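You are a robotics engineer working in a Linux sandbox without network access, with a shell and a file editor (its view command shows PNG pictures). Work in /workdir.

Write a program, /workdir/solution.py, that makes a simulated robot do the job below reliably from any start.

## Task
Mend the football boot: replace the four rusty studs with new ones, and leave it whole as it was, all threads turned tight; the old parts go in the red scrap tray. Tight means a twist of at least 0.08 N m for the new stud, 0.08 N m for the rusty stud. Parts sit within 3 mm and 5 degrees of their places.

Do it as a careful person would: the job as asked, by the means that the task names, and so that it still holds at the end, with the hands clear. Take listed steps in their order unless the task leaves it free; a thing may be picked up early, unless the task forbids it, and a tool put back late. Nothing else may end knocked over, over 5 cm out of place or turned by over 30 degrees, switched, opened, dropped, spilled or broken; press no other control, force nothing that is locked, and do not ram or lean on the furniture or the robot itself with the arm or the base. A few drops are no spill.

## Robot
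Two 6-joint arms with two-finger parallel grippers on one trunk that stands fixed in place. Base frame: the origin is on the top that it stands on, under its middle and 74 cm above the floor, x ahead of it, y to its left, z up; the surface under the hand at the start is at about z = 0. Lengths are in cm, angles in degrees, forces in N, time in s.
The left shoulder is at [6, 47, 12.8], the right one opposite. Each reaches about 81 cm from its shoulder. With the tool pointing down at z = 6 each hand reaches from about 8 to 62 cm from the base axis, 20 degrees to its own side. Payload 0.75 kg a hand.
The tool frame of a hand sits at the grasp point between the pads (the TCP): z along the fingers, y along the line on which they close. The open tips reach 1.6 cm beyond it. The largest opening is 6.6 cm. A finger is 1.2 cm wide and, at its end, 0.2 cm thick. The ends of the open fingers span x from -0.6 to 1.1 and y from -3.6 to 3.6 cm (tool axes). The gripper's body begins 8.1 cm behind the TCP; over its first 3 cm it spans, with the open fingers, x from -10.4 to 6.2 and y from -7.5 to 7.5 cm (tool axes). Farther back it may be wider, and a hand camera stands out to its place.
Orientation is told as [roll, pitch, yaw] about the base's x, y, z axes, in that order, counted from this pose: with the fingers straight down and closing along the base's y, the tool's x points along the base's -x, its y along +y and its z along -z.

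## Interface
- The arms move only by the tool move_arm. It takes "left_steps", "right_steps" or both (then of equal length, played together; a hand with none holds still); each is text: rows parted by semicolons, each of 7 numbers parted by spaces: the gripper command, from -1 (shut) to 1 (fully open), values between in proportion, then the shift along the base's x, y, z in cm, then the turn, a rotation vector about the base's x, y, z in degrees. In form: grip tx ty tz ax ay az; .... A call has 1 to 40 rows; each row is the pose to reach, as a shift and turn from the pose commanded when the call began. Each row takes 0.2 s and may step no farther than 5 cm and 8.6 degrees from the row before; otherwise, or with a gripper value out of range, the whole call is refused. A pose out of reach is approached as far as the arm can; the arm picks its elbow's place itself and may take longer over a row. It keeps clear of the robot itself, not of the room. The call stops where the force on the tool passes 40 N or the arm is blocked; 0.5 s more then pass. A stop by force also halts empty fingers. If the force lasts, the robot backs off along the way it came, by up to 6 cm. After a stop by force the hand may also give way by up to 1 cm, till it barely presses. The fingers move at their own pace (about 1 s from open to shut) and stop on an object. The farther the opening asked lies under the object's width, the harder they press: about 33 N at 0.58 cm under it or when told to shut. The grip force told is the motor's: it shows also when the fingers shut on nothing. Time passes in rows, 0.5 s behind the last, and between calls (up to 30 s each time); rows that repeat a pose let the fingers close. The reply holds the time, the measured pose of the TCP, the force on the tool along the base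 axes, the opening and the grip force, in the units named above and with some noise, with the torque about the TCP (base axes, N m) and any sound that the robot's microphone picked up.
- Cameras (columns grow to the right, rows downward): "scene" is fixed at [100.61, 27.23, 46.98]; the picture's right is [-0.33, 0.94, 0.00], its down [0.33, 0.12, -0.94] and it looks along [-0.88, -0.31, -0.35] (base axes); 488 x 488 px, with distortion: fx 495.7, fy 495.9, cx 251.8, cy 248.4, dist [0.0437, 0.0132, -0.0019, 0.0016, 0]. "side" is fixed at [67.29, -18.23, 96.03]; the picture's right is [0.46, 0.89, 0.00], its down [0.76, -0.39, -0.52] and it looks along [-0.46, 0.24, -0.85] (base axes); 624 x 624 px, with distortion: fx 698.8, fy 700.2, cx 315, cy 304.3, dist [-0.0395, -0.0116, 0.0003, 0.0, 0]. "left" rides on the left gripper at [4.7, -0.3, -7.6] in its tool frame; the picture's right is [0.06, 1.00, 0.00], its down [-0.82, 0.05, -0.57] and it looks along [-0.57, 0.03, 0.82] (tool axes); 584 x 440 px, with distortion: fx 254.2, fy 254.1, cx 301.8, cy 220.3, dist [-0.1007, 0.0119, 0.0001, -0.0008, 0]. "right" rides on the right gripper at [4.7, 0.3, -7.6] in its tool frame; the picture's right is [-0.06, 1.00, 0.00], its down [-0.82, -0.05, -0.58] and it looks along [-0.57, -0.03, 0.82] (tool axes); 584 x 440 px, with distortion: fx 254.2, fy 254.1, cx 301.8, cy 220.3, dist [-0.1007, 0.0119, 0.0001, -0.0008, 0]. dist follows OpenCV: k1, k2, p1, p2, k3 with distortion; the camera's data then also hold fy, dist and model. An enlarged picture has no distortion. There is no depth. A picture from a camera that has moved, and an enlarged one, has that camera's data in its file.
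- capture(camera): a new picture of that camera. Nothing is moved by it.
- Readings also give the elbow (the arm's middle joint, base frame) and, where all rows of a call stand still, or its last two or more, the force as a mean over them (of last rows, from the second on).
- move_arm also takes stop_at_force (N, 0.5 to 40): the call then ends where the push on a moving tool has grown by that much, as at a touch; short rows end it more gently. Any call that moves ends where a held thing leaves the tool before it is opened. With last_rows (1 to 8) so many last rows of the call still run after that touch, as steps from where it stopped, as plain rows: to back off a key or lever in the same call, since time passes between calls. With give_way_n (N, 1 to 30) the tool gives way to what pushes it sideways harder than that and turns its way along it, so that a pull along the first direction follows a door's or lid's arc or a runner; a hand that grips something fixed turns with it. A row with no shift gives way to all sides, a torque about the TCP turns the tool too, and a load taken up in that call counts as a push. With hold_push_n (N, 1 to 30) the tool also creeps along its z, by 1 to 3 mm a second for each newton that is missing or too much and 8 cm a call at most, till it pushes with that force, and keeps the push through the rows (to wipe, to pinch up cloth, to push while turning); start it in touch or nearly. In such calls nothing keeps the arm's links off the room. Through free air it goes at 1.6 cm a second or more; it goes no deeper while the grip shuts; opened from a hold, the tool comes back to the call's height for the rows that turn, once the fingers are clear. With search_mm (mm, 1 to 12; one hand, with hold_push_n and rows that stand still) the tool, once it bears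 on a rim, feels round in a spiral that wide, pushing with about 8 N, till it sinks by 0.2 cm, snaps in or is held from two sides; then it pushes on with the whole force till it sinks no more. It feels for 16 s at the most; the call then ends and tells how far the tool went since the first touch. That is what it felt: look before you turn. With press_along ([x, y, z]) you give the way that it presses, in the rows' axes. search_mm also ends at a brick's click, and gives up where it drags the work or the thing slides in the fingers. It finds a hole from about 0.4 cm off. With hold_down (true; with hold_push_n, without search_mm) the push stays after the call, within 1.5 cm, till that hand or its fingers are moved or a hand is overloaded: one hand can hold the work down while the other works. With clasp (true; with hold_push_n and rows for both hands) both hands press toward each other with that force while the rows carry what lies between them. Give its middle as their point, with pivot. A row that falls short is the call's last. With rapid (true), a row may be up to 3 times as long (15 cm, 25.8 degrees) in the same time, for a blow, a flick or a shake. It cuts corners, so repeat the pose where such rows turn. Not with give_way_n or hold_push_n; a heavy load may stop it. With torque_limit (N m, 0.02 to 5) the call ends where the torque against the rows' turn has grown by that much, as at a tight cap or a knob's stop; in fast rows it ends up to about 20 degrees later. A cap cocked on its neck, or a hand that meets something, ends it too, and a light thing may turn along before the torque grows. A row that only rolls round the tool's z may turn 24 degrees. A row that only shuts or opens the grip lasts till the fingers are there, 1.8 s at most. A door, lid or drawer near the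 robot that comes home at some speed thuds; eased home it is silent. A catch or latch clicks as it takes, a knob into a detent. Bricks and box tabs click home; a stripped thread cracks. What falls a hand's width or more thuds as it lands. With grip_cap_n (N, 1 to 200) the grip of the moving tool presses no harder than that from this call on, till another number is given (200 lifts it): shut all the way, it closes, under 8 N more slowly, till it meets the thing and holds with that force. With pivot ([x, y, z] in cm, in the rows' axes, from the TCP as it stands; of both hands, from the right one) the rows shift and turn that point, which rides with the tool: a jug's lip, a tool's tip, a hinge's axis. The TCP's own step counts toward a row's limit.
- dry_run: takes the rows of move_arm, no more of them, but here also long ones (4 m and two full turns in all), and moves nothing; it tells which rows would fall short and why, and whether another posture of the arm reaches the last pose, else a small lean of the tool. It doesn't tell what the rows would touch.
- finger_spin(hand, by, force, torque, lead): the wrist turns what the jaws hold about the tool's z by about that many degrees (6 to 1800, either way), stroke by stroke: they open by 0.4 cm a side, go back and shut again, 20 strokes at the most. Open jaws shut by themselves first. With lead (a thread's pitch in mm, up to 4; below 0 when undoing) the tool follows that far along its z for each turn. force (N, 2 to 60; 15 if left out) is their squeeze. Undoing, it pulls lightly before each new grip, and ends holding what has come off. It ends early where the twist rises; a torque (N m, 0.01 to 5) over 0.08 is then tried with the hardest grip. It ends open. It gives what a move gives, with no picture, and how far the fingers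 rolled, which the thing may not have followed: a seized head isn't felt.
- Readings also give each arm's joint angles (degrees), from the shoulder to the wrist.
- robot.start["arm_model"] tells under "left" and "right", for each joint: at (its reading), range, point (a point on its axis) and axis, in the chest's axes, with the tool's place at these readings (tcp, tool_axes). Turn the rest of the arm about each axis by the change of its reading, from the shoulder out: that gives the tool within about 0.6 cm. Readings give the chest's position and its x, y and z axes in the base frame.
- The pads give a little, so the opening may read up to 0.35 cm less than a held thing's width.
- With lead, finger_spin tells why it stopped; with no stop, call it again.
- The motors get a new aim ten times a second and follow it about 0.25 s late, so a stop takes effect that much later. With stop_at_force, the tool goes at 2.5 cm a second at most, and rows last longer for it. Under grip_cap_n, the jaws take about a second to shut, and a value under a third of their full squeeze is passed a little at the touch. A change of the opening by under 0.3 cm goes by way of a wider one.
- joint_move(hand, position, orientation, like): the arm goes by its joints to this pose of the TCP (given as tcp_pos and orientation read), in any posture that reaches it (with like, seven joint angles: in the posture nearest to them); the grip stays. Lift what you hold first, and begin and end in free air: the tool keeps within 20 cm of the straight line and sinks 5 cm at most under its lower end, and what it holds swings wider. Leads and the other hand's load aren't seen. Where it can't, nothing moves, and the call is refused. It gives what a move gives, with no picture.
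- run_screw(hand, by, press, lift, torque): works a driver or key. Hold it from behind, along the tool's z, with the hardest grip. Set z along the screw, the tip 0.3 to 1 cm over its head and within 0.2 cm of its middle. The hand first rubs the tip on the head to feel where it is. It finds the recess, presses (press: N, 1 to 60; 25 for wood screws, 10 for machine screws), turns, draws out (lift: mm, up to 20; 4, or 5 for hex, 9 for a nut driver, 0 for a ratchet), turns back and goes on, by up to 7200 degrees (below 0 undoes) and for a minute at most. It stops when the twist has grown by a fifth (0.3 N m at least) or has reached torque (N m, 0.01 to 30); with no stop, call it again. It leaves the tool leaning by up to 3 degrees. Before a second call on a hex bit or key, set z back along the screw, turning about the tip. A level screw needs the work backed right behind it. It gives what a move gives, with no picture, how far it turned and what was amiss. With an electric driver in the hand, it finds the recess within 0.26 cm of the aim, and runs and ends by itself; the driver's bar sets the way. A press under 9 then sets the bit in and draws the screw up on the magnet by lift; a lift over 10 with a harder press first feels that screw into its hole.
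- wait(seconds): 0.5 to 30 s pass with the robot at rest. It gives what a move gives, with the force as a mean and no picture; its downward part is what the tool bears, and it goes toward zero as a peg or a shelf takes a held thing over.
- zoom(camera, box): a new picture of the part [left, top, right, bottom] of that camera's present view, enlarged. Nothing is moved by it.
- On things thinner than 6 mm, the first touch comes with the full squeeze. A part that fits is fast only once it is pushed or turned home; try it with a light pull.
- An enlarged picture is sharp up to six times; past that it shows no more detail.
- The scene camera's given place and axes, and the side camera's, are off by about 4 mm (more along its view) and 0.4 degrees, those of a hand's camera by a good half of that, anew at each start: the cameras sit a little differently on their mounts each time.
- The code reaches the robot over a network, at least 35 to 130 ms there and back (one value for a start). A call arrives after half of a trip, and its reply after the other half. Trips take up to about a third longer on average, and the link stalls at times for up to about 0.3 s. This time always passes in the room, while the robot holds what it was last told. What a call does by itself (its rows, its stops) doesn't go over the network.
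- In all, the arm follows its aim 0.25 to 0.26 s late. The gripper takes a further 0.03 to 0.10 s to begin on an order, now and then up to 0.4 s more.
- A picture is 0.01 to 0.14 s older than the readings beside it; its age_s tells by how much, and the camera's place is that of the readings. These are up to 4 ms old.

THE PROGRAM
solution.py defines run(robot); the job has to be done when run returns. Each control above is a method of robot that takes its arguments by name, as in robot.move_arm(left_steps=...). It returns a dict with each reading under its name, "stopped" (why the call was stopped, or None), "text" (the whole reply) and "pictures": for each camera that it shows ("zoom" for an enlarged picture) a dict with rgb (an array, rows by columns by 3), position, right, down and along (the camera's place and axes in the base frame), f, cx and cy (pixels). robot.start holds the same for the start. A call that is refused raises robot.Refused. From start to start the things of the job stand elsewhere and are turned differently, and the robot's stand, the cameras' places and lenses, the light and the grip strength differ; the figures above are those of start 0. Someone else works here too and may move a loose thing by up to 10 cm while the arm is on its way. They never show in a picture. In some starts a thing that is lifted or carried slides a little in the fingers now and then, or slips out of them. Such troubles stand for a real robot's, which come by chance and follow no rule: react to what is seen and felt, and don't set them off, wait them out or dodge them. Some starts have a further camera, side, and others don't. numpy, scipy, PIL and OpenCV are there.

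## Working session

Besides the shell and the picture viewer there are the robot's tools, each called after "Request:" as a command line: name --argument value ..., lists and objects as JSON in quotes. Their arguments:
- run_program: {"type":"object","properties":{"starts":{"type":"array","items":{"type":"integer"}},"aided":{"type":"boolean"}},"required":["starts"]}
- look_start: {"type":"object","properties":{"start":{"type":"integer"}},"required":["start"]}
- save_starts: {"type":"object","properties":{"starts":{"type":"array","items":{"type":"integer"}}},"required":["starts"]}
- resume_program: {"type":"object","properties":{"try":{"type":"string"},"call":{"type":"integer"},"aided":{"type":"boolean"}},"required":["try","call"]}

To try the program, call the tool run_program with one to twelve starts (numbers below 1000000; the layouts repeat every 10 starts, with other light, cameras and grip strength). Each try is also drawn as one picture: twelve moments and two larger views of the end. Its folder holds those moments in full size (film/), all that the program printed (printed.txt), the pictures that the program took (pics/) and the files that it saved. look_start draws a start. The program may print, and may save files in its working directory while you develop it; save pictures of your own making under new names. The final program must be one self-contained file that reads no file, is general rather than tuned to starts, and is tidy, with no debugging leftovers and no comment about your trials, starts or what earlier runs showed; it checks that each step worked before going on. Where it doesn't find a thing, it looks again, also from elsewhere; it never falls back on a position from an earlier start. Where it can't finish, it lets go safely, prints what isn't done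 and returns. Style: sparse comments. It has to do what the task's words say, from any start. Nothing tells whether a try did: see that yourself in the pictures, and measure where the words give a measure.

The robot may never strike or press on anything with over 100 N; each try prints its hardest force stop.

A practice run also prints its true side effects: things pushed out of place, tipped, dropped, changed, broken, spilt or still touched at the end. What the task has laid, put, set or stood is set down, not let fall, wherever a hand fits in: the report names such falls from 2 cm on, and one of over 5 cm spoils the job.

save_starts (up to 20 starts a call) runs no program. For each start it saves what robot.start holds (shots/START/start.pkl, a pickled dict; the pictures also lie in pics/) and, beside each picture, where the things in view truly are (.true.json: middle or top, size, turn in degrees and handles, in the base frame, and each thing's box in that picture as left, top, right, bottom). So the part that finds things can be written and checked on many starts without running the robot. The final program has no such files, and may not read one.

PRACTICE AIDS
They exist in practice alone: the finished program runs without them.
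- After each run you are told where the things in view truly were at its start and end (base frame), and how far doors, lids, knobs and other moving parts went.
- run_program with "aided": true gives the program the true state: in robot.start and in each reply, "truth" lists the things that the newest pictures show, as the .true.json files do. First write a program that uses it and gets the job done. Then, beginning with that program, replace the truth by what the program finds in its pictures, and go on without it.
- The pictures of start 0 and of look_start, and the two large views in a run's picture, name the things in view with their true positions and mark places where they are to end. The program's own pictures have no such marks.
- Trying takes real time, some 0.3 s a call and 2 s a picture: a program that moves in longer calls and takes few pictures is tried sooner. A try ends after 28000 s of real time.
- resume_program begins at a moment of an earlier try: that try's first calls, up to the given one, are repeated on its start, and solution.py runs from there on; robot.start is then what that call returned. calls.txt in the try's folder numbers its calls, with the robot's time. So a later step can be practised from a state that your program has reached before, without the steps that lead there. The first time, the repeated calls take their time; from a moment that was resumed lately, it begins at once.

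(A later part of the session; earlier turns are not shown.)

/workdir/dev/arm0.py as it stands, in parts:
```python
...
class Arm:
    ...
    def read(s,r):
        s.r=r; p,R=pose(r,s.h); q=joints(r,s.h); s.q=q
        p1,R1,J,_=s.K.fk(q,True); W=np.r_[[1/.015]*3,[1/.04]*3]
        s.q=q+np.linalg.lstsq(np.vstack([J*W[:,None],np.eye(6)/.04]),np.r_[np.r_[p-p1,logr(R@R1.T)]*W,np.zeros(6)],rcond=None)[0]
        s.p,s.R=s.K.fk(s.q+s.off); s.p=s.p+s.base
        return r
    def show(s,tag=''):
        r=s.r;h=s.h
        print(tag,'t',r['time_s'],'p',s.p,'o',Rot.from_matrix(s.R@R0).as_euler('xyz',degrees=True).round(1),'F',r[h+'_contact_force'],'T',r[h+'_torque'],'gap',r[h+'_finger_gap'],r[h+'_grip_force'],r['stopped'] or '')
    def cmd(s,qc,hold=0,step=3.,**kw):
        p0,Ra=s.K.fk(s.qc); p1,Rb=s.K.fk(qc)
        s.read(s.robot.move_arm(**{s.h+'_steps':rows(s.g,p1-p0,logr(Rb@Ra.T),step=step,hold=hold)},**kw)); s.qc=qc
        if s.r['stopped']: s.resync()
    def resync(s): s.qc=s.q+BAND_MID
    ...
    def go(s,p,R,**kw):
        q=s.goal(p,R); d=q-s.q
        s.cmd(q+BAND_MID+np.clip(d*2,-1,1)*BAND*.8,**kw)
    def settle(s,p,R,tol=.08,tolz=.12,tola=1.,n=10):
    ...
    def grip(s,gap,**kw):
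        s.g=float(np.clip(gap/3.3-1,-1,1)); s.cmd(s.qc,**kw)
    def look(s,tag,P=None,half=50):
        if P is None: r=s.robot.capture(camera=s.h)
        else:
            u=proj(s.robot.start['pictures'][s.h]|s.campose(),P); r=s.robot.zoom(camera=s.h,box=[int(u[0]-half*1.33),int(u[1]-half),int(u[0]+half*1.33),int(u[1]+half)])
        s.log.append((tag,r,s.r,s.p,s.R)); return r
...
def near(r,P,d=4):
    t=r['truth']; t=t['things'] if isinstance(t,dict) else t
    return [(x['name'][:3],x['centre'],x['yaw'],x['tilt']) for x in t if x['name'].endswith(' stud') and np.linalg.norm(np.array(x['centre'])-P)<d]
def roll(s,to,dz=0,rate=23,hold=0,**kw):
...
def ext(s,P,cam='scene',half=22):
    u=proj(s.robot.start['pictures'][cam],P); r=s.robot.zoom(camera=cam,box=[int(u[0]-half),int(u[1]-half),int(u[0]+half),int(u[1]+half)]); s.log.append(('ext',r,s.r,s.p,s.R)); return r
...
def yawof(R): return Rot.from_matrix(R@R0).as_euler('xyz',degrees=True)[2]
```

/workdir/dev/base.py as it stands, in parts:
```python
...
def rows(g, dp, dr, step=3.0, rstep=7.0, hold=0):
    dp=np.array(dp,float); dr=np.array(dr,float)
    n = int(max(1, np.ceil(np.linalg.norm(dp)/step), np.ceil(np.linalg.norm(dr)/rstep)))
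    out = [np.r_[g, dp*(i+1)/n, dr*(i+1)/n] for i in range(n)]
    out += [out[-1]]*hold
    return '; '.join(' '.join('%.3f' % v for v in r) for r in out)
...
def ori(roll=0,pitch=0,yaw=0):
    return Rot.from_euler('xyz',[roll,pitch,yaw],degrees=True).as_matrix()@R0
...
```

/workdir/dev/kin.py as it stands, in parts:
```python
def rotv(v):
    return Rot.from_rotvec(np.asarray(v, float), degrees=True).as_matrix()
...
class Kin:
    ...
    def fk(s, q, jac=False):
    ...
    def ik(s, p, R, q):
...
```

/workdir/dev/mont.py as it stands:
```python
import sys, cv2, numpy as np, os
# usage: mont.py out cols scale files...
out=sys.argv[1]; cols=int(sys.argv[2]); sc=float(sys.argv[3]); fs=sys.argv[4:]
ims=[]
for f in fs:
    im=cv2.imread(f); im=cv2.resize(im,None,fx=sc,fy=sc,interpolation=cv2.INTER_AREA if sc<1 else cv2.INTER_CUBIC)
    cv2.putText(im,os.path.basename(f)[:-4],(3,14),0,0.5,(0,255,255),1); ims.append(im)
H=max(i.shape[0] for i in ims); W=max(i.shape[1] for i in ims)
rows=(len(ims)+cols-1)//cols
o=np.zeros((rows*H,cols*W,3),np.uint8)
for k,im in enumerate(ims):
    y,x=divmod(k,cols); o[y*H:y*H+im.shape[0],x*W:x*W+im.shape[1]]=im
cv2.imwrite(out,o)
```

```bash
cd /workdir; cd runs/008_start0/pics; head -14 ../printed.txt; python3 /workdir/dev/mont.py /workdir/v/a.png 4 0.75 $(ls *_zoom.png | tail -7) $(ls *_left.png | tail -1)
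```

```text
roll -165 q6 -163.7 t 7.0 p [29.63 10.15 20.55] o [ -0.6  -0.5 138. ] F [1.4, -1.4, -0.8] T [-0.01, -0.02, -0.06] gap 3.0 0.0 
settle 6 [  1.   -3.  -14.7] [ 1.2 -1.9 -3.6] [ 1.6 -0.1  1.1] [-3.2  5.6 -5.6] [ 1.5 -2.1 -4.2] [ 1.7 -2.6 -2.9]
at t 13.9 p [29.74  9.8  16.56] o [ -0.1  -0.4 138. ] F [1.3, -2.7, 4.3] T [0.25, 0.19, 0.01] gap 3.0 0.0 
shut t 14.8 p [29.79  9.85 16.55] o [ -0.1  -0.4 138.1] F [-0.8, 1.3, 2.6] T [-0.07, -0.14, 0.07] gap 1.63 33.0 
roll 165 q6 165.0 t 18.4 p [29.82  9.9  16.62] o [ -0.4   0.8 107. ] F [-3.2, 5.7, 0.1] T [-0.31, -0.26, -0.01] gap 1.63 33.3 
[('rus', [29.7, 9.8, 15.0], -120.0, 0)]
pull t 20.5 p [29.83  9.93 16.65] o [ -0.6   0.7 107.6] F [8.4, -10.2, -16.9] T [-0.25, 0.13, -0.02] gap 1.63 33.5 
roll -165 q6 -163.8 t 25.9 p [29.78  9.97 16.39] o [ -0.1  -0.5 138.2] F [1.3, 0.9, 3.0] T [0.12, 0.2, 0.01] gap 3.03 0.1 
settle 4 [-0.3 -1.7  3.1] [ 2.5 -0.9 -4.6] [ 1.4  0.7 -5.1] [ 0.5  1.6 -2. ]
shut t 30.0 p [29.8   9.85 16.62] o [ -0.2  -0.3 138.6] F [4.5, -6.4, 10.5] T [0.29, 0.06, -0.04] gap 1.63 32.9 
roll 165 q6 164.8 t 33.6 p [29.83  9.91 16.71] o [ -0.5   0.5 106.7] F [-3.1, 4.1, -5.8] T [-0.24, -0.19, -0.03] gap 1.63 32.8 
[('rus', [29.7, 9.8, 15.1], -150.0, 0)]
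pull t 35.7 p [29.85  9.92 16.73] o [ -0.5   0.6 107.5] F [11.2, -14.0, -14.0] T [0.08, 0.25, -0.01] gap 1.63 33.1 
roll -165 q6 -163.7 t 41.0 p [29.77 10.04 16.68] o [ -0.   -0.6 138.4] F [-2.3, 3.5, 0.3] T [0.03, 0.05, 0.0] gap 3.03 0.1 
```

View /workdir/v/a.png

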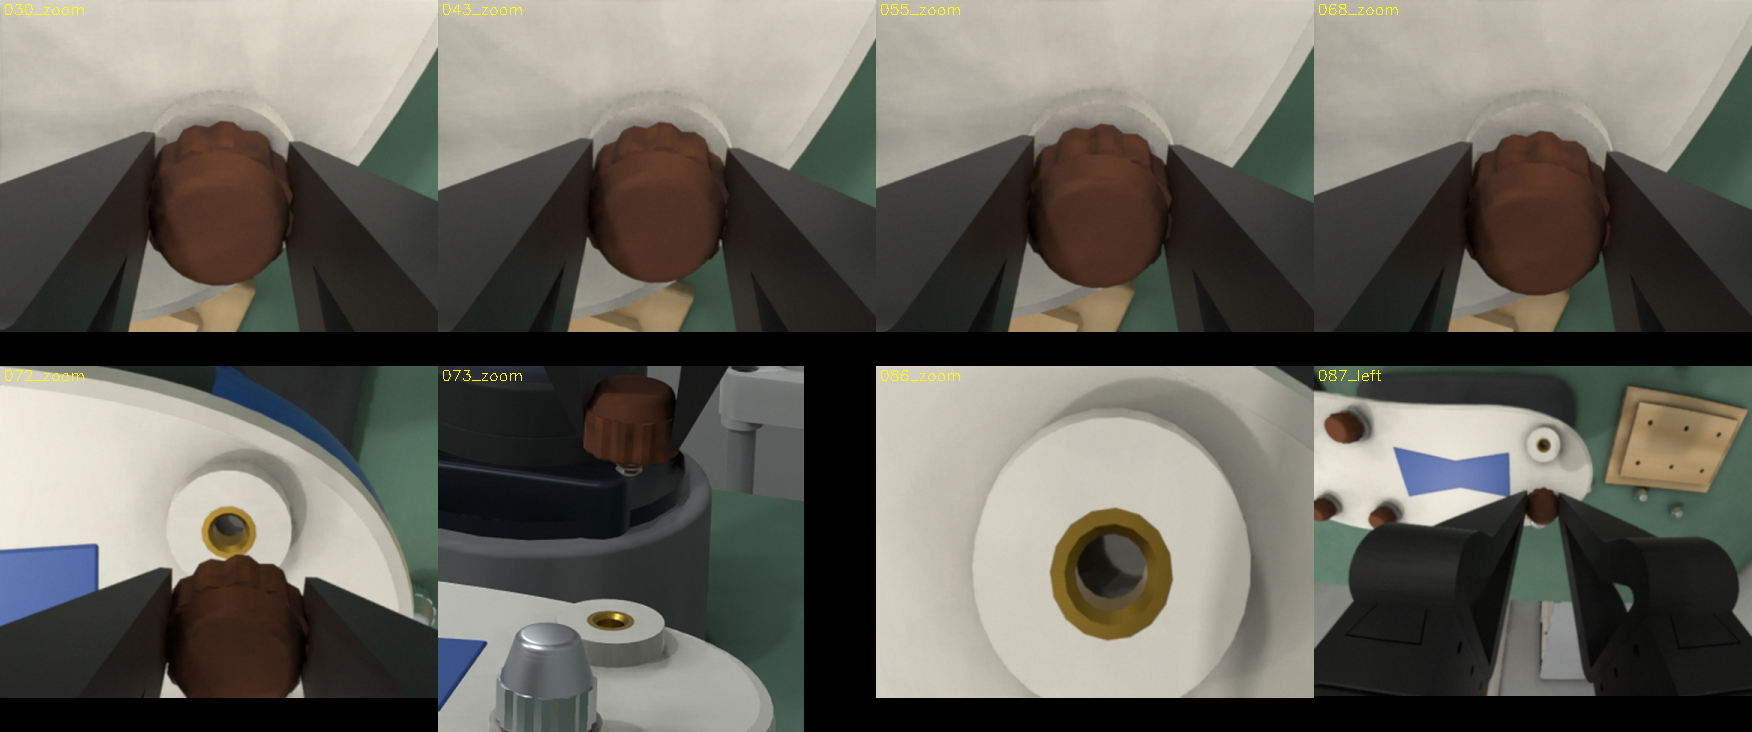

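```bash
cd /workdir; tail -5 runs/008_start0/calls.txt; python3 - <<'EOF'
import pickle,numpy as np
s=pickle.load(open('shots/0/start.pkl','rb'))
def cl(d):
    if isinstance(d,dict): return {k:cl(v) for k,v in d.items() if k not in('rgb','text')}
    if isinstance(d,np.ndarray): return 'ARR'+repr(d.tolist())
    return d
import re
t=repr(cl(s)); t=re.sub(r"'ARR(\[[^']*\])'",r"np.array(\1)",t)
open('dev/st0.py','w').write('ST0='+t+'\n')
EOF
cat > dev/e8.py <<'EOF'
def run(robot):
    now=robot.start; print(list(now)); robot.start=ST0
    a=Arm(robot,'left',[0.81,0.89,0.07,-1.79,0.32,-0.26],[0.42,0,0.57]); a.g=-1
    a.read(robot.wait(seconds=.5)); a.resync()
    S=np.array([29.75,9.8,14.5]); R=ori(0,0,20)
    a.go(S+[0,0,4],R); a.settle(S+[0.1,0,3.1],R); a.show('above'); print(near(a.look('s',S),S)); a.ext(S+[0,0,1])
    for i in range(9):
        p,Rc=a.K.fk(a.qc); a.cmd(a.K.ik(p+[0,0,-.2],Rc,a.qc)[0],hold=1); a.show('down')
        if i%3==2: print(near(a.ext(S+[0,0,1]),S))
    a.look('s',S)
    a.grip(3.0); a.show('open'); a.grip(3.0,hold=4); print(near(a.ext(S+[0,0,1]),S)); a.look('s',S)
    a.resync(); a.go(a.p+[0,0,2],a.R);  print(near(a.ext(S+[0,0,1]),S))
    pickle.dump(a.log,open('log.pkl','wb'))
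EOF
cat dev/base.py dev/kin.py dev/arm0.py dev/st0.py dev/e8.py > solution.py
```

```text
70 90.9 s move_arm
71 91.7 s move_arm
72 92.5 s move_arm
73 92.6 s zoom
74 92.7 s capture
```

Request:
resume_program --try "008_start0" --call 72 --aided true

```text
start 0: the program ran to its end; ended at 109 s after 24 calls; force stops 0; side effects: none; picture: runs/009_start0/film.png
truly, at the start (base frame, cm): new stud middle [20.9, 24.9, 1.1], turned 39.0 degrees; new stud middle [34.3, 9.8, 15.1], turned -90.0 degrees; new stud middle [38.3, 25.2, 1.1], turned -61.0 degrees; new stud middle [37.7, 16.6, 1.1], turned -144.0 degrees; new stud middle [29.0, -8.2, 15.1], turned -90.0 degrees; new stud middle [40.6, 32.3, 1.1], turned 68.0 degrees; rusty stud middle [29.7, 9.8, 14.9], turned -90.0 degrees; rusty stud middle [28.8, -2.6, 14.9], turned -90.0 degrees; rusty stud middle [35.5, -2.6, 14.9], turned -90.0 degrees; rusty stud middle [34.9, -8.2, 14.9], turned -90.0 degrees; scrap top [29.2, -26.3, 0.4], turned -83.0 degrees; football boot middle [32.0, -0.7, 7.3], turned -90.0 degrees; stud board middle [31.0, 27.8, 0.9], turned -90.0 degrees; red scrap tray middle [29.2, -26.3, 1.2], turned -83.0 degrees
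truly, at the end (base frame, cm): new stud middle [20.9, 24.9, 1.1], turned 39.0 degrees; new stud middle [34.2, 9.9, 15.1], turned -90.0 degrees; new stud middle [38.3, 25.2, 1.1], turned -61.0 degrees; new stud middle [37.7, 16.6, 1.1], turned -144.0 degrees; new stud middle [29.0, -8.2, 15.1], turned -90.0 degrees; new stud middle [40.6, 32.3, 1.1], turned 68.0 degrees; rusty stud middle [29.6, 9.8, 15.3], turned 34.0 degrees; rusty stud middle [28.8, -2.6, 14.9], turned -90.0 degrees; rusty stud middle [35.5, -2.5, 14.9], turned -90.0 degrees; rusty stud middle [34.9, -8.1, 14.9], turned -90.0 degrees; scrap top [29.2, -26.3, 0.4], turned -83.0 degrees; football boot middle [32.0, -0.7, 7.3], turned -90.0 degrees; stud board middle [31.0, 27.8, 0.9], turned -90.0 degrees; red scrap tray middle [29.2, -26.3, 1.2], turned -83.0 degrees
['stopped', 'text', 'time_s', 'left_tcp_pos', 'left_orientation', 'left_contact_force', 'left_torque', 'left_finger_gap', 'left_grip_force', 'left_joint angles', 'left_elbow', 'right_tcp_pos', 'right_orientation', 'right_contact_force', 'right_torque', 'right_finger_gap', 'right_grip_force', 'right_joint angles', 'right_elbow', "left joints allow a turn about the tool's z of", 'chest position', 'chest axes', 'truth', 'pictures', 'arm_model']
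settle 2 [-0.4  2.7  0.3] [ 0.1  0.8 -0.4]
above t 95.5 p [29.84  9.72 17.64] o [ 0.9  0.3 20.2] F [6.8, -11.3, 3.0] T [0.25, 0.11, -0.01] gap 1.63 33.0 
[('rus', [29.6, 9.8, 16.0], 34.0, 1)]
down t 96.7 p [29.88  9.77 17.55] o [ 0.8  0.3 20.3] F [6.8, -10.9, 2.4] T [0.29, 0.1, -0.01] gap 1.63 33.2 
down t 97.7 p [29.86  9.82 17.41] o [ 0.8  0.3 20.3] F [7.1, -9.9, 2.5] T [0.27, 0.13, 0.01] gap 1.63 33.2 
down t 98.7 p [29.87  9.85 17.01] o [ 0.7  0.3 20.3] F [7.8, -12.9, 1.1] T [0.12, 0.01, -0.02] gap 1.63 32.6 
[('rus', [29.6, 9.8, 15.3], 34.0, 0)]
down t 99.8 p [29.88  9.87 17.  ] o [ 0.4  0.2 20.4] F [10.0, -14.0, 4.0] T [0.31, 0.07, 0.02] gap 1.63 33.3 
down t 100.8 p [29.88  9.88 17.01] o [ 0.1  0.2 20.4] F [8.8, -14.6, 3.9] T [0.36, 0.15, -0.01] gap 1.63 33.1 
down t 101.7 p [29.87  9.88 17.  ] o [-0.2  0.1 20.4] F [8.6, -14.2, 6.3] T [0.31, 0.14, -0.05] gap 1.63 33.2 
[('rus', [29.6, 9.8, 15.3], 34.0, 0)]
down t 102.8 p [29.87  9.88 16.99] o [-0.4  0.1 20.4] F [8.9, -13.2, 7.6] T [0.38, 0.18, -0.02] gap 1.63 32.8 
down t 103.8 p [29.86  9.87 17.  ] o [-0.6  0.1 20.4] F [8.1, -12.7, 7.9] T [0.3, 0.13, -0.01] gap 1.63 32.8 
down t 104.8 p [29.86  9.87 16.99] o [-0.6  0.1 20.4] F [6.9, -11.1, 9.0] T [0.31, 0.16, -0.04] gap 1.63 32.8 
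[('rus', [29.6, 9.8, 15.3], 34.0, 0)]
open t 105.9 p [29.88  9.98 16.88] o [-0.4 -0.1 20.3] F [2.1, -3.2, 1.1] T [-0.17, -0.04, -0.03] gap 3.03 0.0 
[('rus', [29.6, 9.8, 15.3], 34.0, 0)]
[('rus', [29.6, 9.8, 15.3], 34.0, 0)]
```

```bash
cd /workdir; cd runs/009_start0/pics; python3 /workdir/dev/mont.py /workdir/v/a.png 5 0.6 $(ls *_zoom.png | tail -9); cat ../calls.txt | tail -12
```

```text
85 101.8 s zoom
86 102.8 s move_arm
87 103.8 s move_arm
88 104.8 s move_arm
89 104.8 s zoom
90 104.9 s zoom
91 105.9 s move_arm
92 107.5 s move_arm
93 107.6 s zoom
94 107.7 s zoom
95 108.5 s move_arm
96 108.5 s zoom
```

View /workdir/v/a.png

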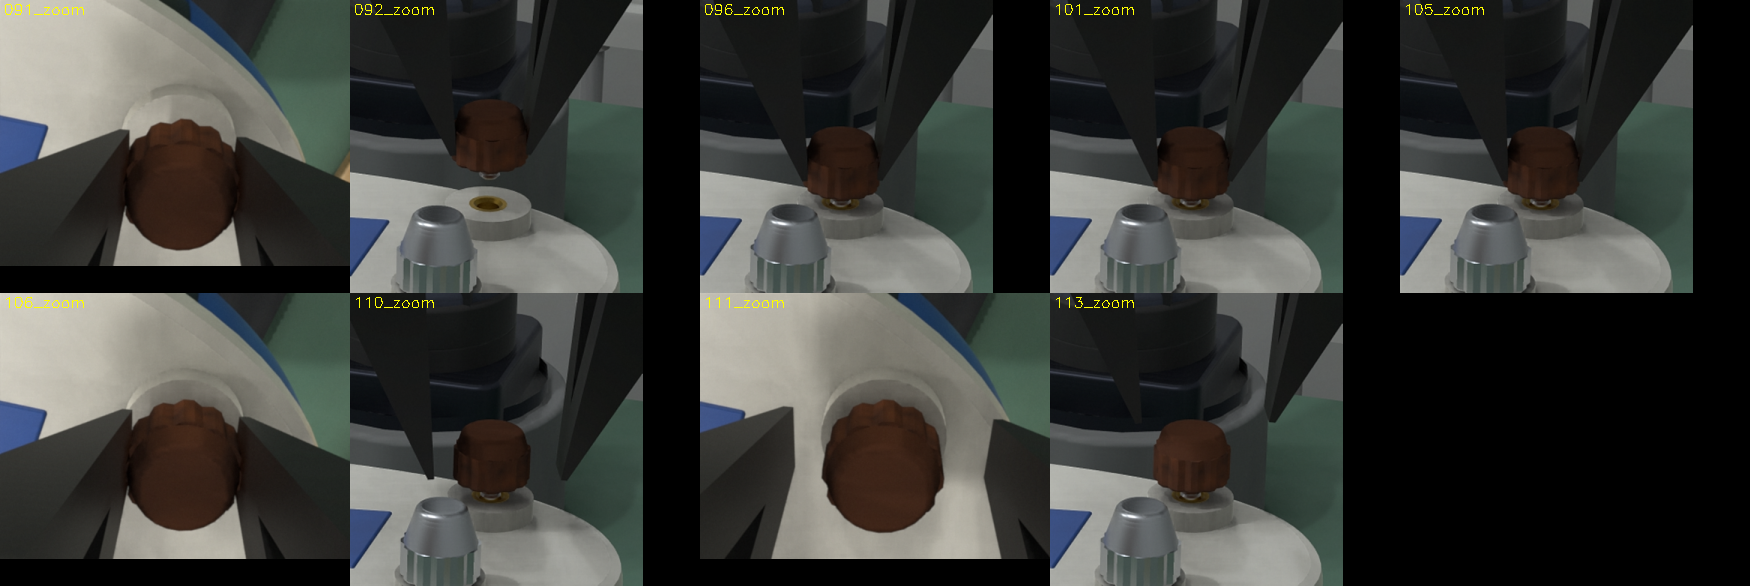

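```bash
cd /workdir; cat > dev/e9.py <<'EOF'
def run(robot):
    a=Arm(robot,'left',[0.81,0.89,0.07,-1.79,0.32,-0.26],[0.42,0,0.57]); a.g=3/3.3-1
    a.resync(); a.robot.start=ST0
    S=np.array([29.7,9.85,14.5])
    for i in range(4):
        a.roll(165); a.settle(S+[0.05,0,2.45-.1*i],ori(0,0,yawof(a.R)),tol=.12,n=4)
        a.grip(0); a.show('shut')
        a.roll(-165,dz=-.1); print(near(a.ext(S),S))
        a.grip(3.0)
    a.roll(165); a.settle(S+[0.05,0,2.1],ori(0,0,yawof(a.R)),tol=.12,n=4)
    a.grip(0); a.show('shut')
    a.roll(-165,rate=6,torque_limit=0.15); print(near(a.ext(S),S))
    a.grip(0,hold=3); a.show('hold')
    for i in range(14):
        a.roll(a.qc[5]-8,hold=2)
        if i%3==0: print(near(a.ext(S),S))
EOF
cat dev/base.py dev/kin.py dev/arm0.py dev/st0.py dev/e9.py > solution.py
```

```text
(no output)
```

Request:
resume_program --try "009_start0" --call 92 --aided true

```text
start 0: the program crashed; ended at 159 s after 38 calls; force stops 0; side effects: fb worn0 is still touched; picture: runs/010_start0/film.png
truly, at the start (base frame, cm): new stud middle [20.9, 24.9, 1.1], turned 39.0 degrees; new stud middle [34.3, 9.8, 15.1], turned -90.0 degrees; new stud middle [38.3, 25.2, 1.1], turned -61.0 degrees; new stud middle [37.7, 16.6, 1.1], turned -144.0 degrees; new stud middle [29.0, -8.2, 15.1], turned -90.0 degrees; new stud middle [40.6, 32.3, 1.1], turned 68.0 degrees; rusty stud middle [29.7, 9.8, 14.9], turned -90.0 degrees; rusty stud middle [28.8, -2.6, 14.9], turned -90.0 degrees; rusty stud middle [35.5, -2.6, 14.9], turned -90.0 degrees; rusty stud middle [34.9, -8.2, 14.9], turned -90.0 degrees; scrap top [29.2, -26.3, 0.4], turned -83.0 degrees; football boot middle [32.0, -0.7, 7.3], turned -90.0 degrees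; stud board middle [31.0, 27.8, 0.9], turned -90.0 degrees; red scrap tray middle [29.2, -26.3, 1.2], turned -83.0 degrees
truly, at the end (base frame, cm): new stud middle [20.9, 24.9, 1.1], turned 39.0 degrees; new stud middle [34.2, 9.9, 15.1], turned -90.0 degrees; new stud middle [38.3, 25.2, 1.1], turned -61.0 degrees; new stud middle [37.7, 16.6, 1.1], turned -144.0 degrees; new stud middle [29.0, -8.2, 15.1], turned -90.0 degrees; new stud middle [40.6, 32.3, 1.1], turned 68.0 degrees; rusty stud middle [29.6, 9.8, 15.0], turned 153.0 degrees; rusty stud middle [28.8, -2.6, 14.9], turned -90.0 degrees; rusty stud middle [35.5, -2.5, 14.9], turned -90.0 degrees; rusty stud middle [34.9, -8.1, 14.9], turned -90.0 degrees; scrap top [29.2, -26.3, 0.4], turned -83.0 degrees; football boot middle [32.0, -0.7, 7.3], turned -90.0 degrees; stud board middle [31.0, 27.8, 0.9], turned -90.0 degrees; red scrap tray middle [29.2, -26.3, 1.2], turned -83.0 degrees
settle 4 [ 1.7  1.1 -2. ] [-0.1 -0.2  1.7] [-0.5 -0.5  1.7] [ 0.2 -0.5  1.7]
shut t 124.3 p [29.69 10.02 16.84] o [ -0.   -0.  105.6] F [-4.3, 7.5, -3.9] T [-0.22, -0.23, 0.01] gap 1.63 32.7 
roll -165 q6 -164.3 t 128.0 p [29.63  9.94 16.73] o [ -0.1  -0.  137.5] F [1.7, -3.5, 2.9] T [-0.18, 0.0, 0.05] gap 1.63 33.2 
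[('rus', [29.6, 9.8, 15.2], 93.0, 0)]
roll 165 q6 164.2 t 132.7 p [29.49  9.93 16.73] o [  0.   -0.2 105.9] F [-1.7, 0.1, -1.3] T [0.15, 0.04, 0.0] gap 3.03 0.1 
settle 2 [ 2.6 -0.8  0.2] [-0.2  0.9  0.5]
shut t 134.5 p [29.8   9.66 16.71] o [ -0.1   0.9 106.7] F [-3.2, 4.4, -0.2] T [-0.19, -0.17, -0.02] gap 1.63 32.9 
roll -165 q6 -164.3 t 138.1 p [29.87  9.75 16.67] o [  0.3   1.  137.6] F [-0.8, 1.8, 0.5] T [0.13, 0.21, -0.01] gap 1.63 33.5 
[('rus', [29.6, 9.8, 15.1], 123.0, 0)]
roll 165 q6 164.1 t 142.7 p [30.01  9.59 16.9 ] o [ -0.3   1.5 106.2] F [1.6, -4.4, 2.5] T [0.2, 0.07, 0.01] gap 3.03 0.0 
settle 4 [-2.6  2.6 -2.5] [ 0.5 -2.   2.3] [ 1.8 -3.   3.5] [ 1.5 -2.6  2.7]
shut t 146.9 p [29.75  9.86 16.88] o [ -0.2   0.4 106.1] F [-4.6, 9.4, 0.0] T [-0.25, -0.03, -0.04] gap 1.63 33.4 
roll -165 q6 -164.3 t 150.4 p [29.72  9.83 16.77] o [ -0.1   0.4 137.4] F [1.4, -2.5, 11.4] T [0.3, 0.13, 0.05] gap 1.63 32.9 
[('rus', [29.6, 9.8, 15.0], 153.0, 0)]
roll 165 q6 164.0 t 155.1 p [29.74  9.78 16.86] o [ -0.2   0.4 105.8] F [-0.7, 0.5, 0.6] T [0.22, 0.12, -0.01] gap 3.03 0.0 
settle 4 [ 0.1  0.7 -2.6] [ 0.  -1.6  3.8] [ 0.3 -1.5  4.4] [ 0.9 -1.5  2.3]
shut t 159.3 p [29.76  9.86 16.74] o [ -0.    0.3 105.2] F [-5.9, 8.6, -0.6] T [-0.18, -0.22, -0.01] gap 1.63 33.0 
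Traceback (most recent call last):
  File "solution.py", line 168, in run
    a.roll(-165,rate=6,torque_limit=0.15); print(near(a.ext(S),S))
    ~~~~~~^^^^^^^^^^^^^^^^^^^^^^^^^^^^^^^
  File "solution.py", line 145, in roll
    s.read(s.robot.move_arm(**{s.h+'_steps':'; '.join(' '.join('%.3f'%v for v in r) for r in rw)},**kw))
           ~~~~~~~~~~~~~~~~^^^^^^^^^^^^^^^^^^^^^^^^^^^^^^^^^^^^^^^^^^^^^^^^^^^^^^^^^^^^^^^^^^^^^^^^^^^^
Refused: the rows must be a list of 1 to 40 entries
```

```bash
cd /workdir; head -22 runs/010_start0/printed.txt | cut -c1-170
```

```text
roll 165 q6 164.4 t 109.0 p [29.79 10.   16.55] o [  0.2   0.4 106.6] F [1.4, -3.2, 0.8] T [-0.02, -0.12, -0.03] gap 3.03 0.0 
settle 3 [-0.4 -1.5  4. ] [ 0.5 -2.   3.8] [-0.  -0.9 -0.2]
shut t 111.6 p [29.74  9.94 17.01] o [ -0.1   0.3 107. ] F [-3.1, 4.4, 0.3] T [-0.22, -0.06, -0.02] gap 1.63 33.4 
roll -165 q6 -164.7 t 115.3 p [29.69  9.9  16.92] o [ -0.2   0.3 137. ] F [-0.2, 2.2, -0.2] T [-0.05, 0.04, 0.08] gap 1.63 33.2 
[('rus', [29.6, 9.8, 15.2], 62.0, 0)]
roll 165 q6 164.3 t 120.0 p [29.58  9.74 17.05] o [ -0.2   0.4 105.9] F [0.3, -0.9, 0.1] T [0.16, 0.05, -0.05] gap 3.03 0.1 
settle 4 [ 1.7  1.1 -2. ] [-0.1 -0.2  1.7] [-0.5 -0.5  1.7] [ 0.2 -0.5  1.7]
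shut t 124.3 p [29.69 10.02 16.84] o [ -0.   -0.  105.6] F [-4.3, 7.5, -3.9] T [-0.22, -0.23, 0.01] gap 1.63 32.7 
roll -165 q6 -164.3 t 128.0 p [29.63  9.94 16.73] o [ -0.1  -0.  137.5] F [1.7, -3.5, 2.9] T [-0.18, 0.0, 0.05] gap 1.63 33.2 
[('rus', [29.6, 9.8, 15.2], 93.0, 0)]
roll 165 q6 164.2 t 132.7 p [29.49  9.93 16.73] o [  0.   -0.2 105.9] F [-1.7, 0.1, -1.3] T [0.15, 0.04, 0.0] gap 3.03 0.1 
settle 2 [ 2.6 -0.8  0.2] [-0.2  0.9  0.5]
shut t 134.5 p [29.8   9.66 16.71] o [ -0.1   0.9 106.7] F [-3.2, 4.4, -0.2] T [-0.19, -0.17, -0.02] gap 1.63 32.9 
roll -165 q6 -164.3 t 138.1 p [29.87  9.75 16.67] o [  0.3   1.  137.6] F [-0.8, 1.8, 0.5] T [0.13, 0.21, -0.01] gap 1.63 33.5 
[('rus', [29.6, 9.8, 15.1], 123.0, 0)]
roll 165 q6 164.1 t 142.7 p [30.01  9.59 16.9 ] o [ -0.3   1.5 106.2] F [1.6, -4.4, 2.5] T [0.2, 0.07, 0.01] gap 3.03 0.0 
settle 4 [-2.6  2.6 -2.5] [ 0.5 -2.   2.3] [ 1.8 -3.   3.5] [ 1.5 -2.6  2.7]
shut t 146.9 p [29.75  9.86 16.88] o [ -0.2   0.4 106.1] F [-4.6, 9.4, 0.0] T [-0.25, -0.03, -0.04] gap 1.63 33.4 
roll -165 q6 -164.3 t 150.4 p [29.72  9.83 16.77] o [ -0.1   0.4 137.4] F [1.4, -2.5, 11.4] T [0.3, 0.13, 0.05] gap 1.63 32.9 
[('rus', [29.6, 9.8, 15.0], 153.0, 0)]
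roll 165 q6 164.0 t 155.1 p [29.74  9.78 16.86] o [ -0.2   0.4 105.8] F [-0.7, 0.5, 0.6] T [0.22, 0.12, -0.01] gap 3.03 0.0 
settle 4 [ 0.1  0.7 -2.6] [ 0.  -1.6  3.8] [ 0.3 -1.5  4.4] [ 0.9 -1.5  2.3]
```

```bash
cd /workdir; tail -2 runs/010_start0/calls.txt; cat > dev/e9.py <<'EOF'
def run(robot):
    a=Arm(robot,'left',[0.81,0.89,0.07,-1.79,0.32,-0.26],[0.42,0,0.57]); a.g=-1
    a.resync(); a.robot.start=ST0
    S=np.array([29.7,9.85,14.5])
    a.roll(-165,rate=9,torque_limit=0.15); print(near(a.ext(S),S))
    if not a.r['stopped']:
        a.grip(3.0); a.roll(165); a.settle(S+[0.05,0,2.1],ori(0,0,yawof(a.R)),tol=.12,n=4)
        a.grip(0); a.show('shut')
        a.roll(-165,rate=9,torque_limit=0.15); print(near(a.ext(S),S))
    a.grip(0,hold=3); a.show('hold')
    for i in range(14):
        a.roll(a.qc[5]-8,hold=2)
        if i%3==0: print(near(a.ext(S),S))
EOF
cat dev/base.py dev/kin.py dev/arm0.py dev/st0.py dev/e9.py > solution.py
```

```text
128 158.4 s move_arm
129 159.3 s move_arm
```

Request:
resume_program --try "010_start0" --call 129 --aided true

```text
start 0: the program ran to its end; ended at 184 s after 22 calls; force stops 0; side effects: fb worn0 is still touched; picture: runs/011_start0/film.png
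truly, at the start (base frame, cm): new stud middle [20.9, 24.9, 1.1], turned 39.0 degrees; new stud middle [34.3, 9.8, 15.1], turned -90.0 degrees; new stud middle [38.3, 25.2, 1.1], turned -61.0 degrees; new stud middle [37.7, 16.6, 1.1], turned -144.0 degrees; new stud middle [29.0, -8.2, 15.1], turned -90.0 degrees; new stud middle [40.6, 32.3, 1.1], turned 68.0 degrees; rusty stud middle [29.7, 9.8, 14.9], turned -90.0 degrees; rusty stud middle [28.8, -2.6, 14.9], turned -90.0 degrees; rusty stud middle [35.5, -2.6, 14.9], turned -90.0 degrees; rusty stud middle [34.9, -8.2, 14.9], turned -90.0 degrees; scrap top [29.2, -26.3, 0.4], turned -83.0 degrees; football boot middle [32.0, -0.7, 7.3], turned -90.0 degrees; stud board middle [31.0, 27.8, 0.9], turned -90.0 degrees; red scrap tray middle [29.2, -26.3, 1.2], turned -83.0 degrees
truly, at the end (base frame, cm): new stud middle [20.9, 24.9, 1.1], turned 39.0 degrees; new stud middle [34.2, 9.9, 15.1], turned -90.0 degrees; new stud middle [38.3, 25.2, 1.1], turned -61.0 degrees; new stud middle [37.7, 16.6, 1.1], turned -144.0 degrees; new stud middle [29.0, -8.2, 15.1], turned -90.0 degrees; new stud middle [40.6, 32.3, 1.1], turned 68.0 degrees; rusty stud middle [29.6, 9.8, 14.9], turned -91.0 degrees; rusty stud middle [28.8, -2.6, 14.9], turned -90.0 degrees; rusty stud middle [35.5, -2.5, 14.9], turned -90.0 degrees; rusty stud middle [34.9, -8.1, 14.9], turned -90.0 degrees; scrap top [29.2, -26.3, 0.4], turned -83.0 degrees; football boot middle [32.0, -0.7, 7.3], turned -90.0 degrees; stud board middle [31.0, 27.8, 0.9], turned -90.0 degrees; red scrap tray middle [29.2, -26.3, 1.2], turned -83.0 degrees
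he commanded pose is now the measured one
[('rus', [29.6, 9.8, 14.9], -90.0, 0)]
hold t 167.5 p [29.73  9.81 16.7 ] o [   0.4   -0.1 -139. ] F [-1.2, 3.5, 0.1] T [-0.27, -0.08, -0.11] gap 1.63 32.8 
roll -89 q6 -86.7 t 168.7 p [29.74  9.81 16.7 ] o [   0.4   -0.3 -144.7] F [0.3, -1.0, 1.5] T [0.19, 0.1, 0.33] gap 1.63 33.8 
[('rus', [29.6, 9.8, 14.9], -91.0, 0)]
roll -97 q6 -95.3 t 170.0 p [29.64  9.76 16.7 ] o [   0.4   -0.5 -153.3] F [2.1, -4.8, 3.8] T [0.13, 0.02, 0.2] gap 1.66 32.8 
roll -105 q6 -103.5 t 171.2 p [29.7   9.81 16.68] o [   0.4   -0.3 -161.5] F [1.8, -2.3, 5.3] T [0.17, 0.18, 0.17] gap 1.63 33.2 
roll -113 q6 -111.2 t 172.3 p [29.72  9.82 16.68] o [   0.4   -0.2 -169.2] F [0.3, -2.3, 2.9] T [0.31, 0.06, 0.36] gap 1.63 33.6 
[('rus', [29.6, 9.8, 14.9], -91.0, 0)]
roll -121 q6 -119.2 t 173.6 p [29.75  9.83 16.69] o [   0.4   -0.1 -177.2] F [-3.6, 4.9, -0.2] T [-0.21, -0.09, 0.33] gap 1.63 32.9 
roll -129 q6 -127.1 t 174.8 p [29.67  9.82 16.68] o [  0.3  -0.  174.8] F [0.3, -2.4, 3.5] T [0.15, 0.1, 0.23] gap 1.63 32.7 
roll -137 q6 -135.2 t 176.0 p [29.72  9.82 16.68] o [  0.3   0.2 166.7] F [1.9, -3.3, 6.2] T [0.26, 0.22, 0.15] gap 1.63 33.0 
[('rus', [29.6, 9.8, 14.9], -91.0, 0)]
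roll -145 q6 -142.9 t 177.3 p [29.73  9.84 16.67] o [  0.3   0.1 159.1] F [0.9, -2.3, 3.8] T [0.28, 0.07, 0.35] gap 1.63 32.7 
roll -153 q6 -151.1 t 178.4 p [29.77  9.8  16.68] o [  0.3   0.3 150.9] F [-1.8, 4.9, 0.4] T [-0.36, -0.07, 0.28] gap 1.63 32.8 
roll -161 q6 -159.3 t 179.6 p [29.73  9.86 16.68] o [  0.2   0.1 142.7] F [-4.0, 5.8, -0.5] T [-0.37, -0.15, 0.22] gap 1.63 33.3 
[('rus', [29.6, 9.8, 14.9], -91.0, 0)]
roll -169 q6 -167.1 t 180.9 p [29.73  9.84 16.69] o [  0.1   0.2 134.8] F [-1.6, 2.4, 0.2] T [-0.04, 0.1, 0.25] gap 1.63 33.1 
roll -177 q6 -173.7 t 182.1 p [29.74  9.83 16.69] o [ -0.2   0.3 128.1] F [1.5, -0.5, 0.7] T [0.06, 0.24, 0.32] gap 1.63 32.7 
roll -185 q6 -173.8 t 182.9 p [29.74  9.83 16.69] o [ -0.2   0.3 127.9] F [1.5, 1.3, 1.5] T [0.0, 0.22, 0.32] gap 1.63 33.0 
    ['left hand out of reach, approached as far as the arm can: row 1 (row 1: joint 6 at its end (1 is at the shoulder); short by 0.2 cm and 8.0 degrees)']
[('rus', [29.6, 9.8, 14.9], -91.0, 0)]
roll -192 q6 -174.0 t 183.8 p [29.74  9.82 16.69] o [ -0.3   0.3 127.7] F [-2.3, 6.1, -0.1] T [-0.38, 0.08, 0.37] gap 1.63 32.5 
    ['left hand out of reach, approached as far as the arm can: row 1 (row 1: joint 6 at its end (1 is at the shoulder); short by 0.1 cm and 8.0 degrees)']
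```

```bash
cd /workdir; head -2 runs/011_start0/printed.txt
```

```text
roll -165 q6 -81.0 t 166.1 p [29.73  9.81 16.7 ] o [   0.4   -0.1 -139.2] F [-2.1, 3.6, 0.3] T [-0.25, -0.11, -0.14] gap 1.63 33.0 stopped in row 29 (left hand): the torque grew by the amount asked; the commanded pose is now the measured one
[('rus', [29.6, 9.8, 14.9], -90.0, 0)]
```

```bash
cd /workdir; cat > dev/e10.py <<'EOF'
def run(robot):
    robot.move_arm(right_steps=rows(1,[0,-25,0],[0,0,0],step=4))
    a=Arm(robot,'left',[0.81,0.89,0.07,-1.79,0.32,-0.26],[0.42,0,0.57])
    P=np.array([30,20,33.]); az=np.degrees(np.arctan2(27.23-20,100.61-30))
    a.go(P,ori(0,0,az)); a.grip(3.2); a.settle(P,ori(0,0,az),n=4); a.show(); a.ext(P+[0,0,11],half=100)
    a.go(P,ori(0,0,az-90)); a.settle(P,ori(0,0,az-90),n=4); a.show(); a.ext(P+[0,0,11],half=100); a.ext(P+[0,0,3],half=40)
    a.go(P,ori(0,0,az+90)); a.settle(P,ori(0,0,az+90),n=4); a.show(); a.ext(P+[0,0,11],half=100)
    a.grip(6.6)
    S=np.array([34.35,9.8,15.3])
    for lean in (0,30,55):
        R=ori(0,0,-90)@rotv([0,-lean,0]); 
        if R[2,0]>0: R=ori(0,0,-90)@rotv([0,lean,0])
        p=S-R[:,2]*4.5
        a.go(p+[0,0,4],R); a.settle(p,R,n=4); a.show(); a.look('stud',S,36)
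    a.go(a.p+[0,0,8],a.R)
    a.go([40,25,20],ori(0,0,0))
    S=np.array([40.6,32.3,1.1])
    for lean in (0,40):
        R=ori(0,0,20)@rotv([0,-lean,0]); 
        if R[2,0]>0: R=ori(0,0,20)@rotv([0,lean,0])
        p=S-R[:,2]*4.5
        a.go(p+[0,0,4],R); a.settle(p+[0,0,.5],R,n=4); a.show(); a.look('stud',S,36)
    a.ext(S,half=22)
    pickle.dump(a.log,open('log.pkl','wb'))
EOF
cat dev/base.py dev/kin.py dev/arm0.py dev/e10.py > solution.py
```

```text
(no output)
```

Request:
run_program --starts '[0]'

```text
start 0: the program crashed; ended at 8 s after 8 calls; force stops 0; side effects: none; picture: runs/012_start0/film.png
truly, at the start (base frame, cm): new stud middle [20.9, 24.9, 1.1], turned 39.0 degrees; new stud middle [34.3, 9.8, 15.1], turned -90.0 degrees; new stud middle [38.3, 25.2, 1.1], turned -61.0 degrees; new stud middle [37.7, 16.6, 1.1], turned -144.0 degrees; new stud middle [29.0, -8.2, 15.1], turned -90.0 degrees; new stud middle [40.6, 32.3, 1.1], turned 68.0 degrees; rusty stud middle [29.7, 9.8, 14.9], turned -90.0 degrees; rusty stud middle [28.8, -2.6, 14.9], turned -90.0 degrees; rusty stud middle [35.5, -2.6, 14.9], turned -90.0 degrees; rusty stud middle [34.9, -8.2, 14.9], turned -90.0 degrees; scrap top [29.2, -26.3, 0.4], turned -83.0 degrees; football boot middle [32.0, -0.7, 7.3], turned -90.0 degrees; stud board middle [31.0, 27.8, 0.9], turned -90.0 degrees; red scrap tray middle [29.2, -26.3, 1.2], turned -83.0 degrees
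truly, at the end (base frame, cm): new stud middle [20.9, 24.9, 1.1], turned 39.0 degrees; new stud middle [34.3, 9.8, 15.1], turned -90.0 degrees; new stud middle [38.3, 25.2, 1.1], turned -61.0 degrees; new stud middle [37.7, 16.6, 1.1], turned -144.0 degrees; new stud middle [29.0, -8.2, 15.1], turned -90.0 degrees; new stud middle [40.6, 32.3, 1.1], turned 68.0 degrees; rusty stud middle [29.7, 9.8, 14.9], turned -90.0 degrees; rusty stud middle [28.8, -2.6, 14.9], turned -90.0 degrees; rusty stud middle [35.5, -2.6, 14.9], turned -90.0 degrees; rusty stud middle [34.9, -8.2, 14.9], turned -90.0 degrees; scrap top [29.2, -26.3, 0.4], turned -83.0 degrees; red scrap tray middle [29.2, -26.3, 1.2], turned -83.0 degrees; football boot middle [32.0, -0.7, 7.3], turned -90.0 degrees; stud board middle [31.0, 27.8, 0.9], turned -90.0 degrees
settle 4 [  1.1   2.3 -10.1] [ 0.9 -1.2 -2.1] [ 0.8 -1.1 -0.4] [ 0.7 -1.5  0. ]
 t 7.7 p [29.96 19.94 33.49] o [-1.2 -0.8  5.6] F [0.2, 0.9, -4.9] T [0.23, 0.11, 0.02] gap 3.18 0.0 
Traceback (most recent call last):
  File "solution.py", line 160, in run
    a.go(P,ori(0,0,az)); a.grip(3.2); a.settle(P,ori(0,0,az),n=4); a.show(); a.ext(P+[0,0,11],half=100)
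                                                                             ~~~~~^^^^^^^^^^^^^^^^^^^^^
  File "solution.py", line 153, in ext
    u=proj(s.robot.start['pictures'][cam],P); r=s.robot.zoom(camera=cam,box=[int(u[0]-half),int(u[1]-half),int(u[0]+half),int(u[1]+half)]); s.log.append(('ext',r,s.r,s.p,s.R)); return r
                                                ~~~~~~~~~~~~^^^^^^^^^^^^^^^^^^^^^^^^^^^^^^^^^^^^^^^^^^^^^^^^^^^^^^^^^^^^^^^^^^^^^^^^^^^^^^
Refused: -13 is not a number from 0 to 488
```

```bash
cd /workdir; cd runs/012_start0/pics; python3 /workdir/dev/mont.py /workdir/v/a.png 4 1 $(ls *_zoom.png | head -4);  python3 /workdir/dev/mont.py /workdir/v/b.png 3 1 $(ls *_zoom.png | tail -6)
```

```text
ls: cannot access '*_zoom.png': No such file or directory
Traceback (most recent call last):
  File "/workdir/dev/mont.py", line 8, in <module>
    H=max(i.shape[0] for i in ims); W=max(i.shape[1] for i in ims)
ValueError: max() iterable argument is empty
ls: cannot access '*_zoom.png': No such file or directory
Traceback (most recent call last):
  File "/workdir/dev/mont.py", line 8, in <module>
    H=max(i.shape[0] for i in ims); W=max(i.shape[1] for i in ims)
ValueError: max() iterable argument is empty
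```

View /workdir/v/a.png

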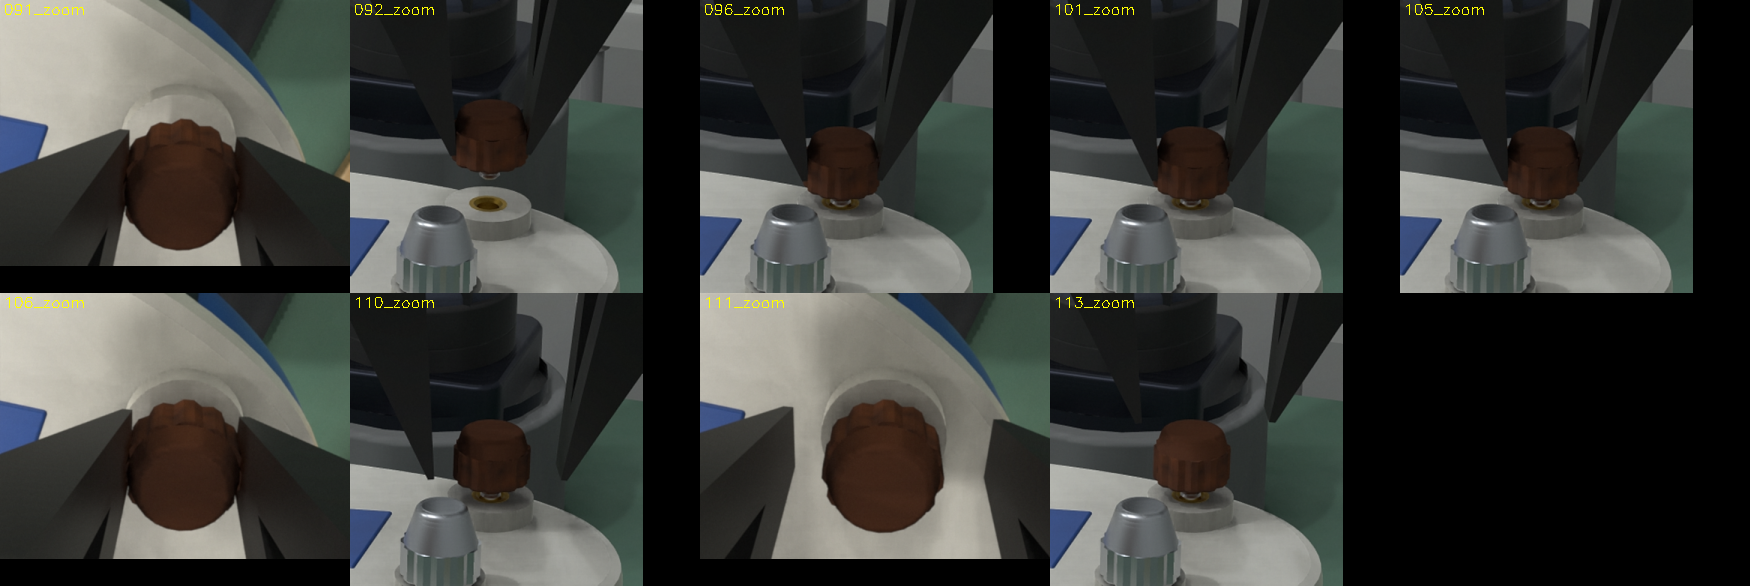

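View /workdir/v/b.png

```text
The path /workdir/v/b.png does not exist. Please provide a valid path.
```

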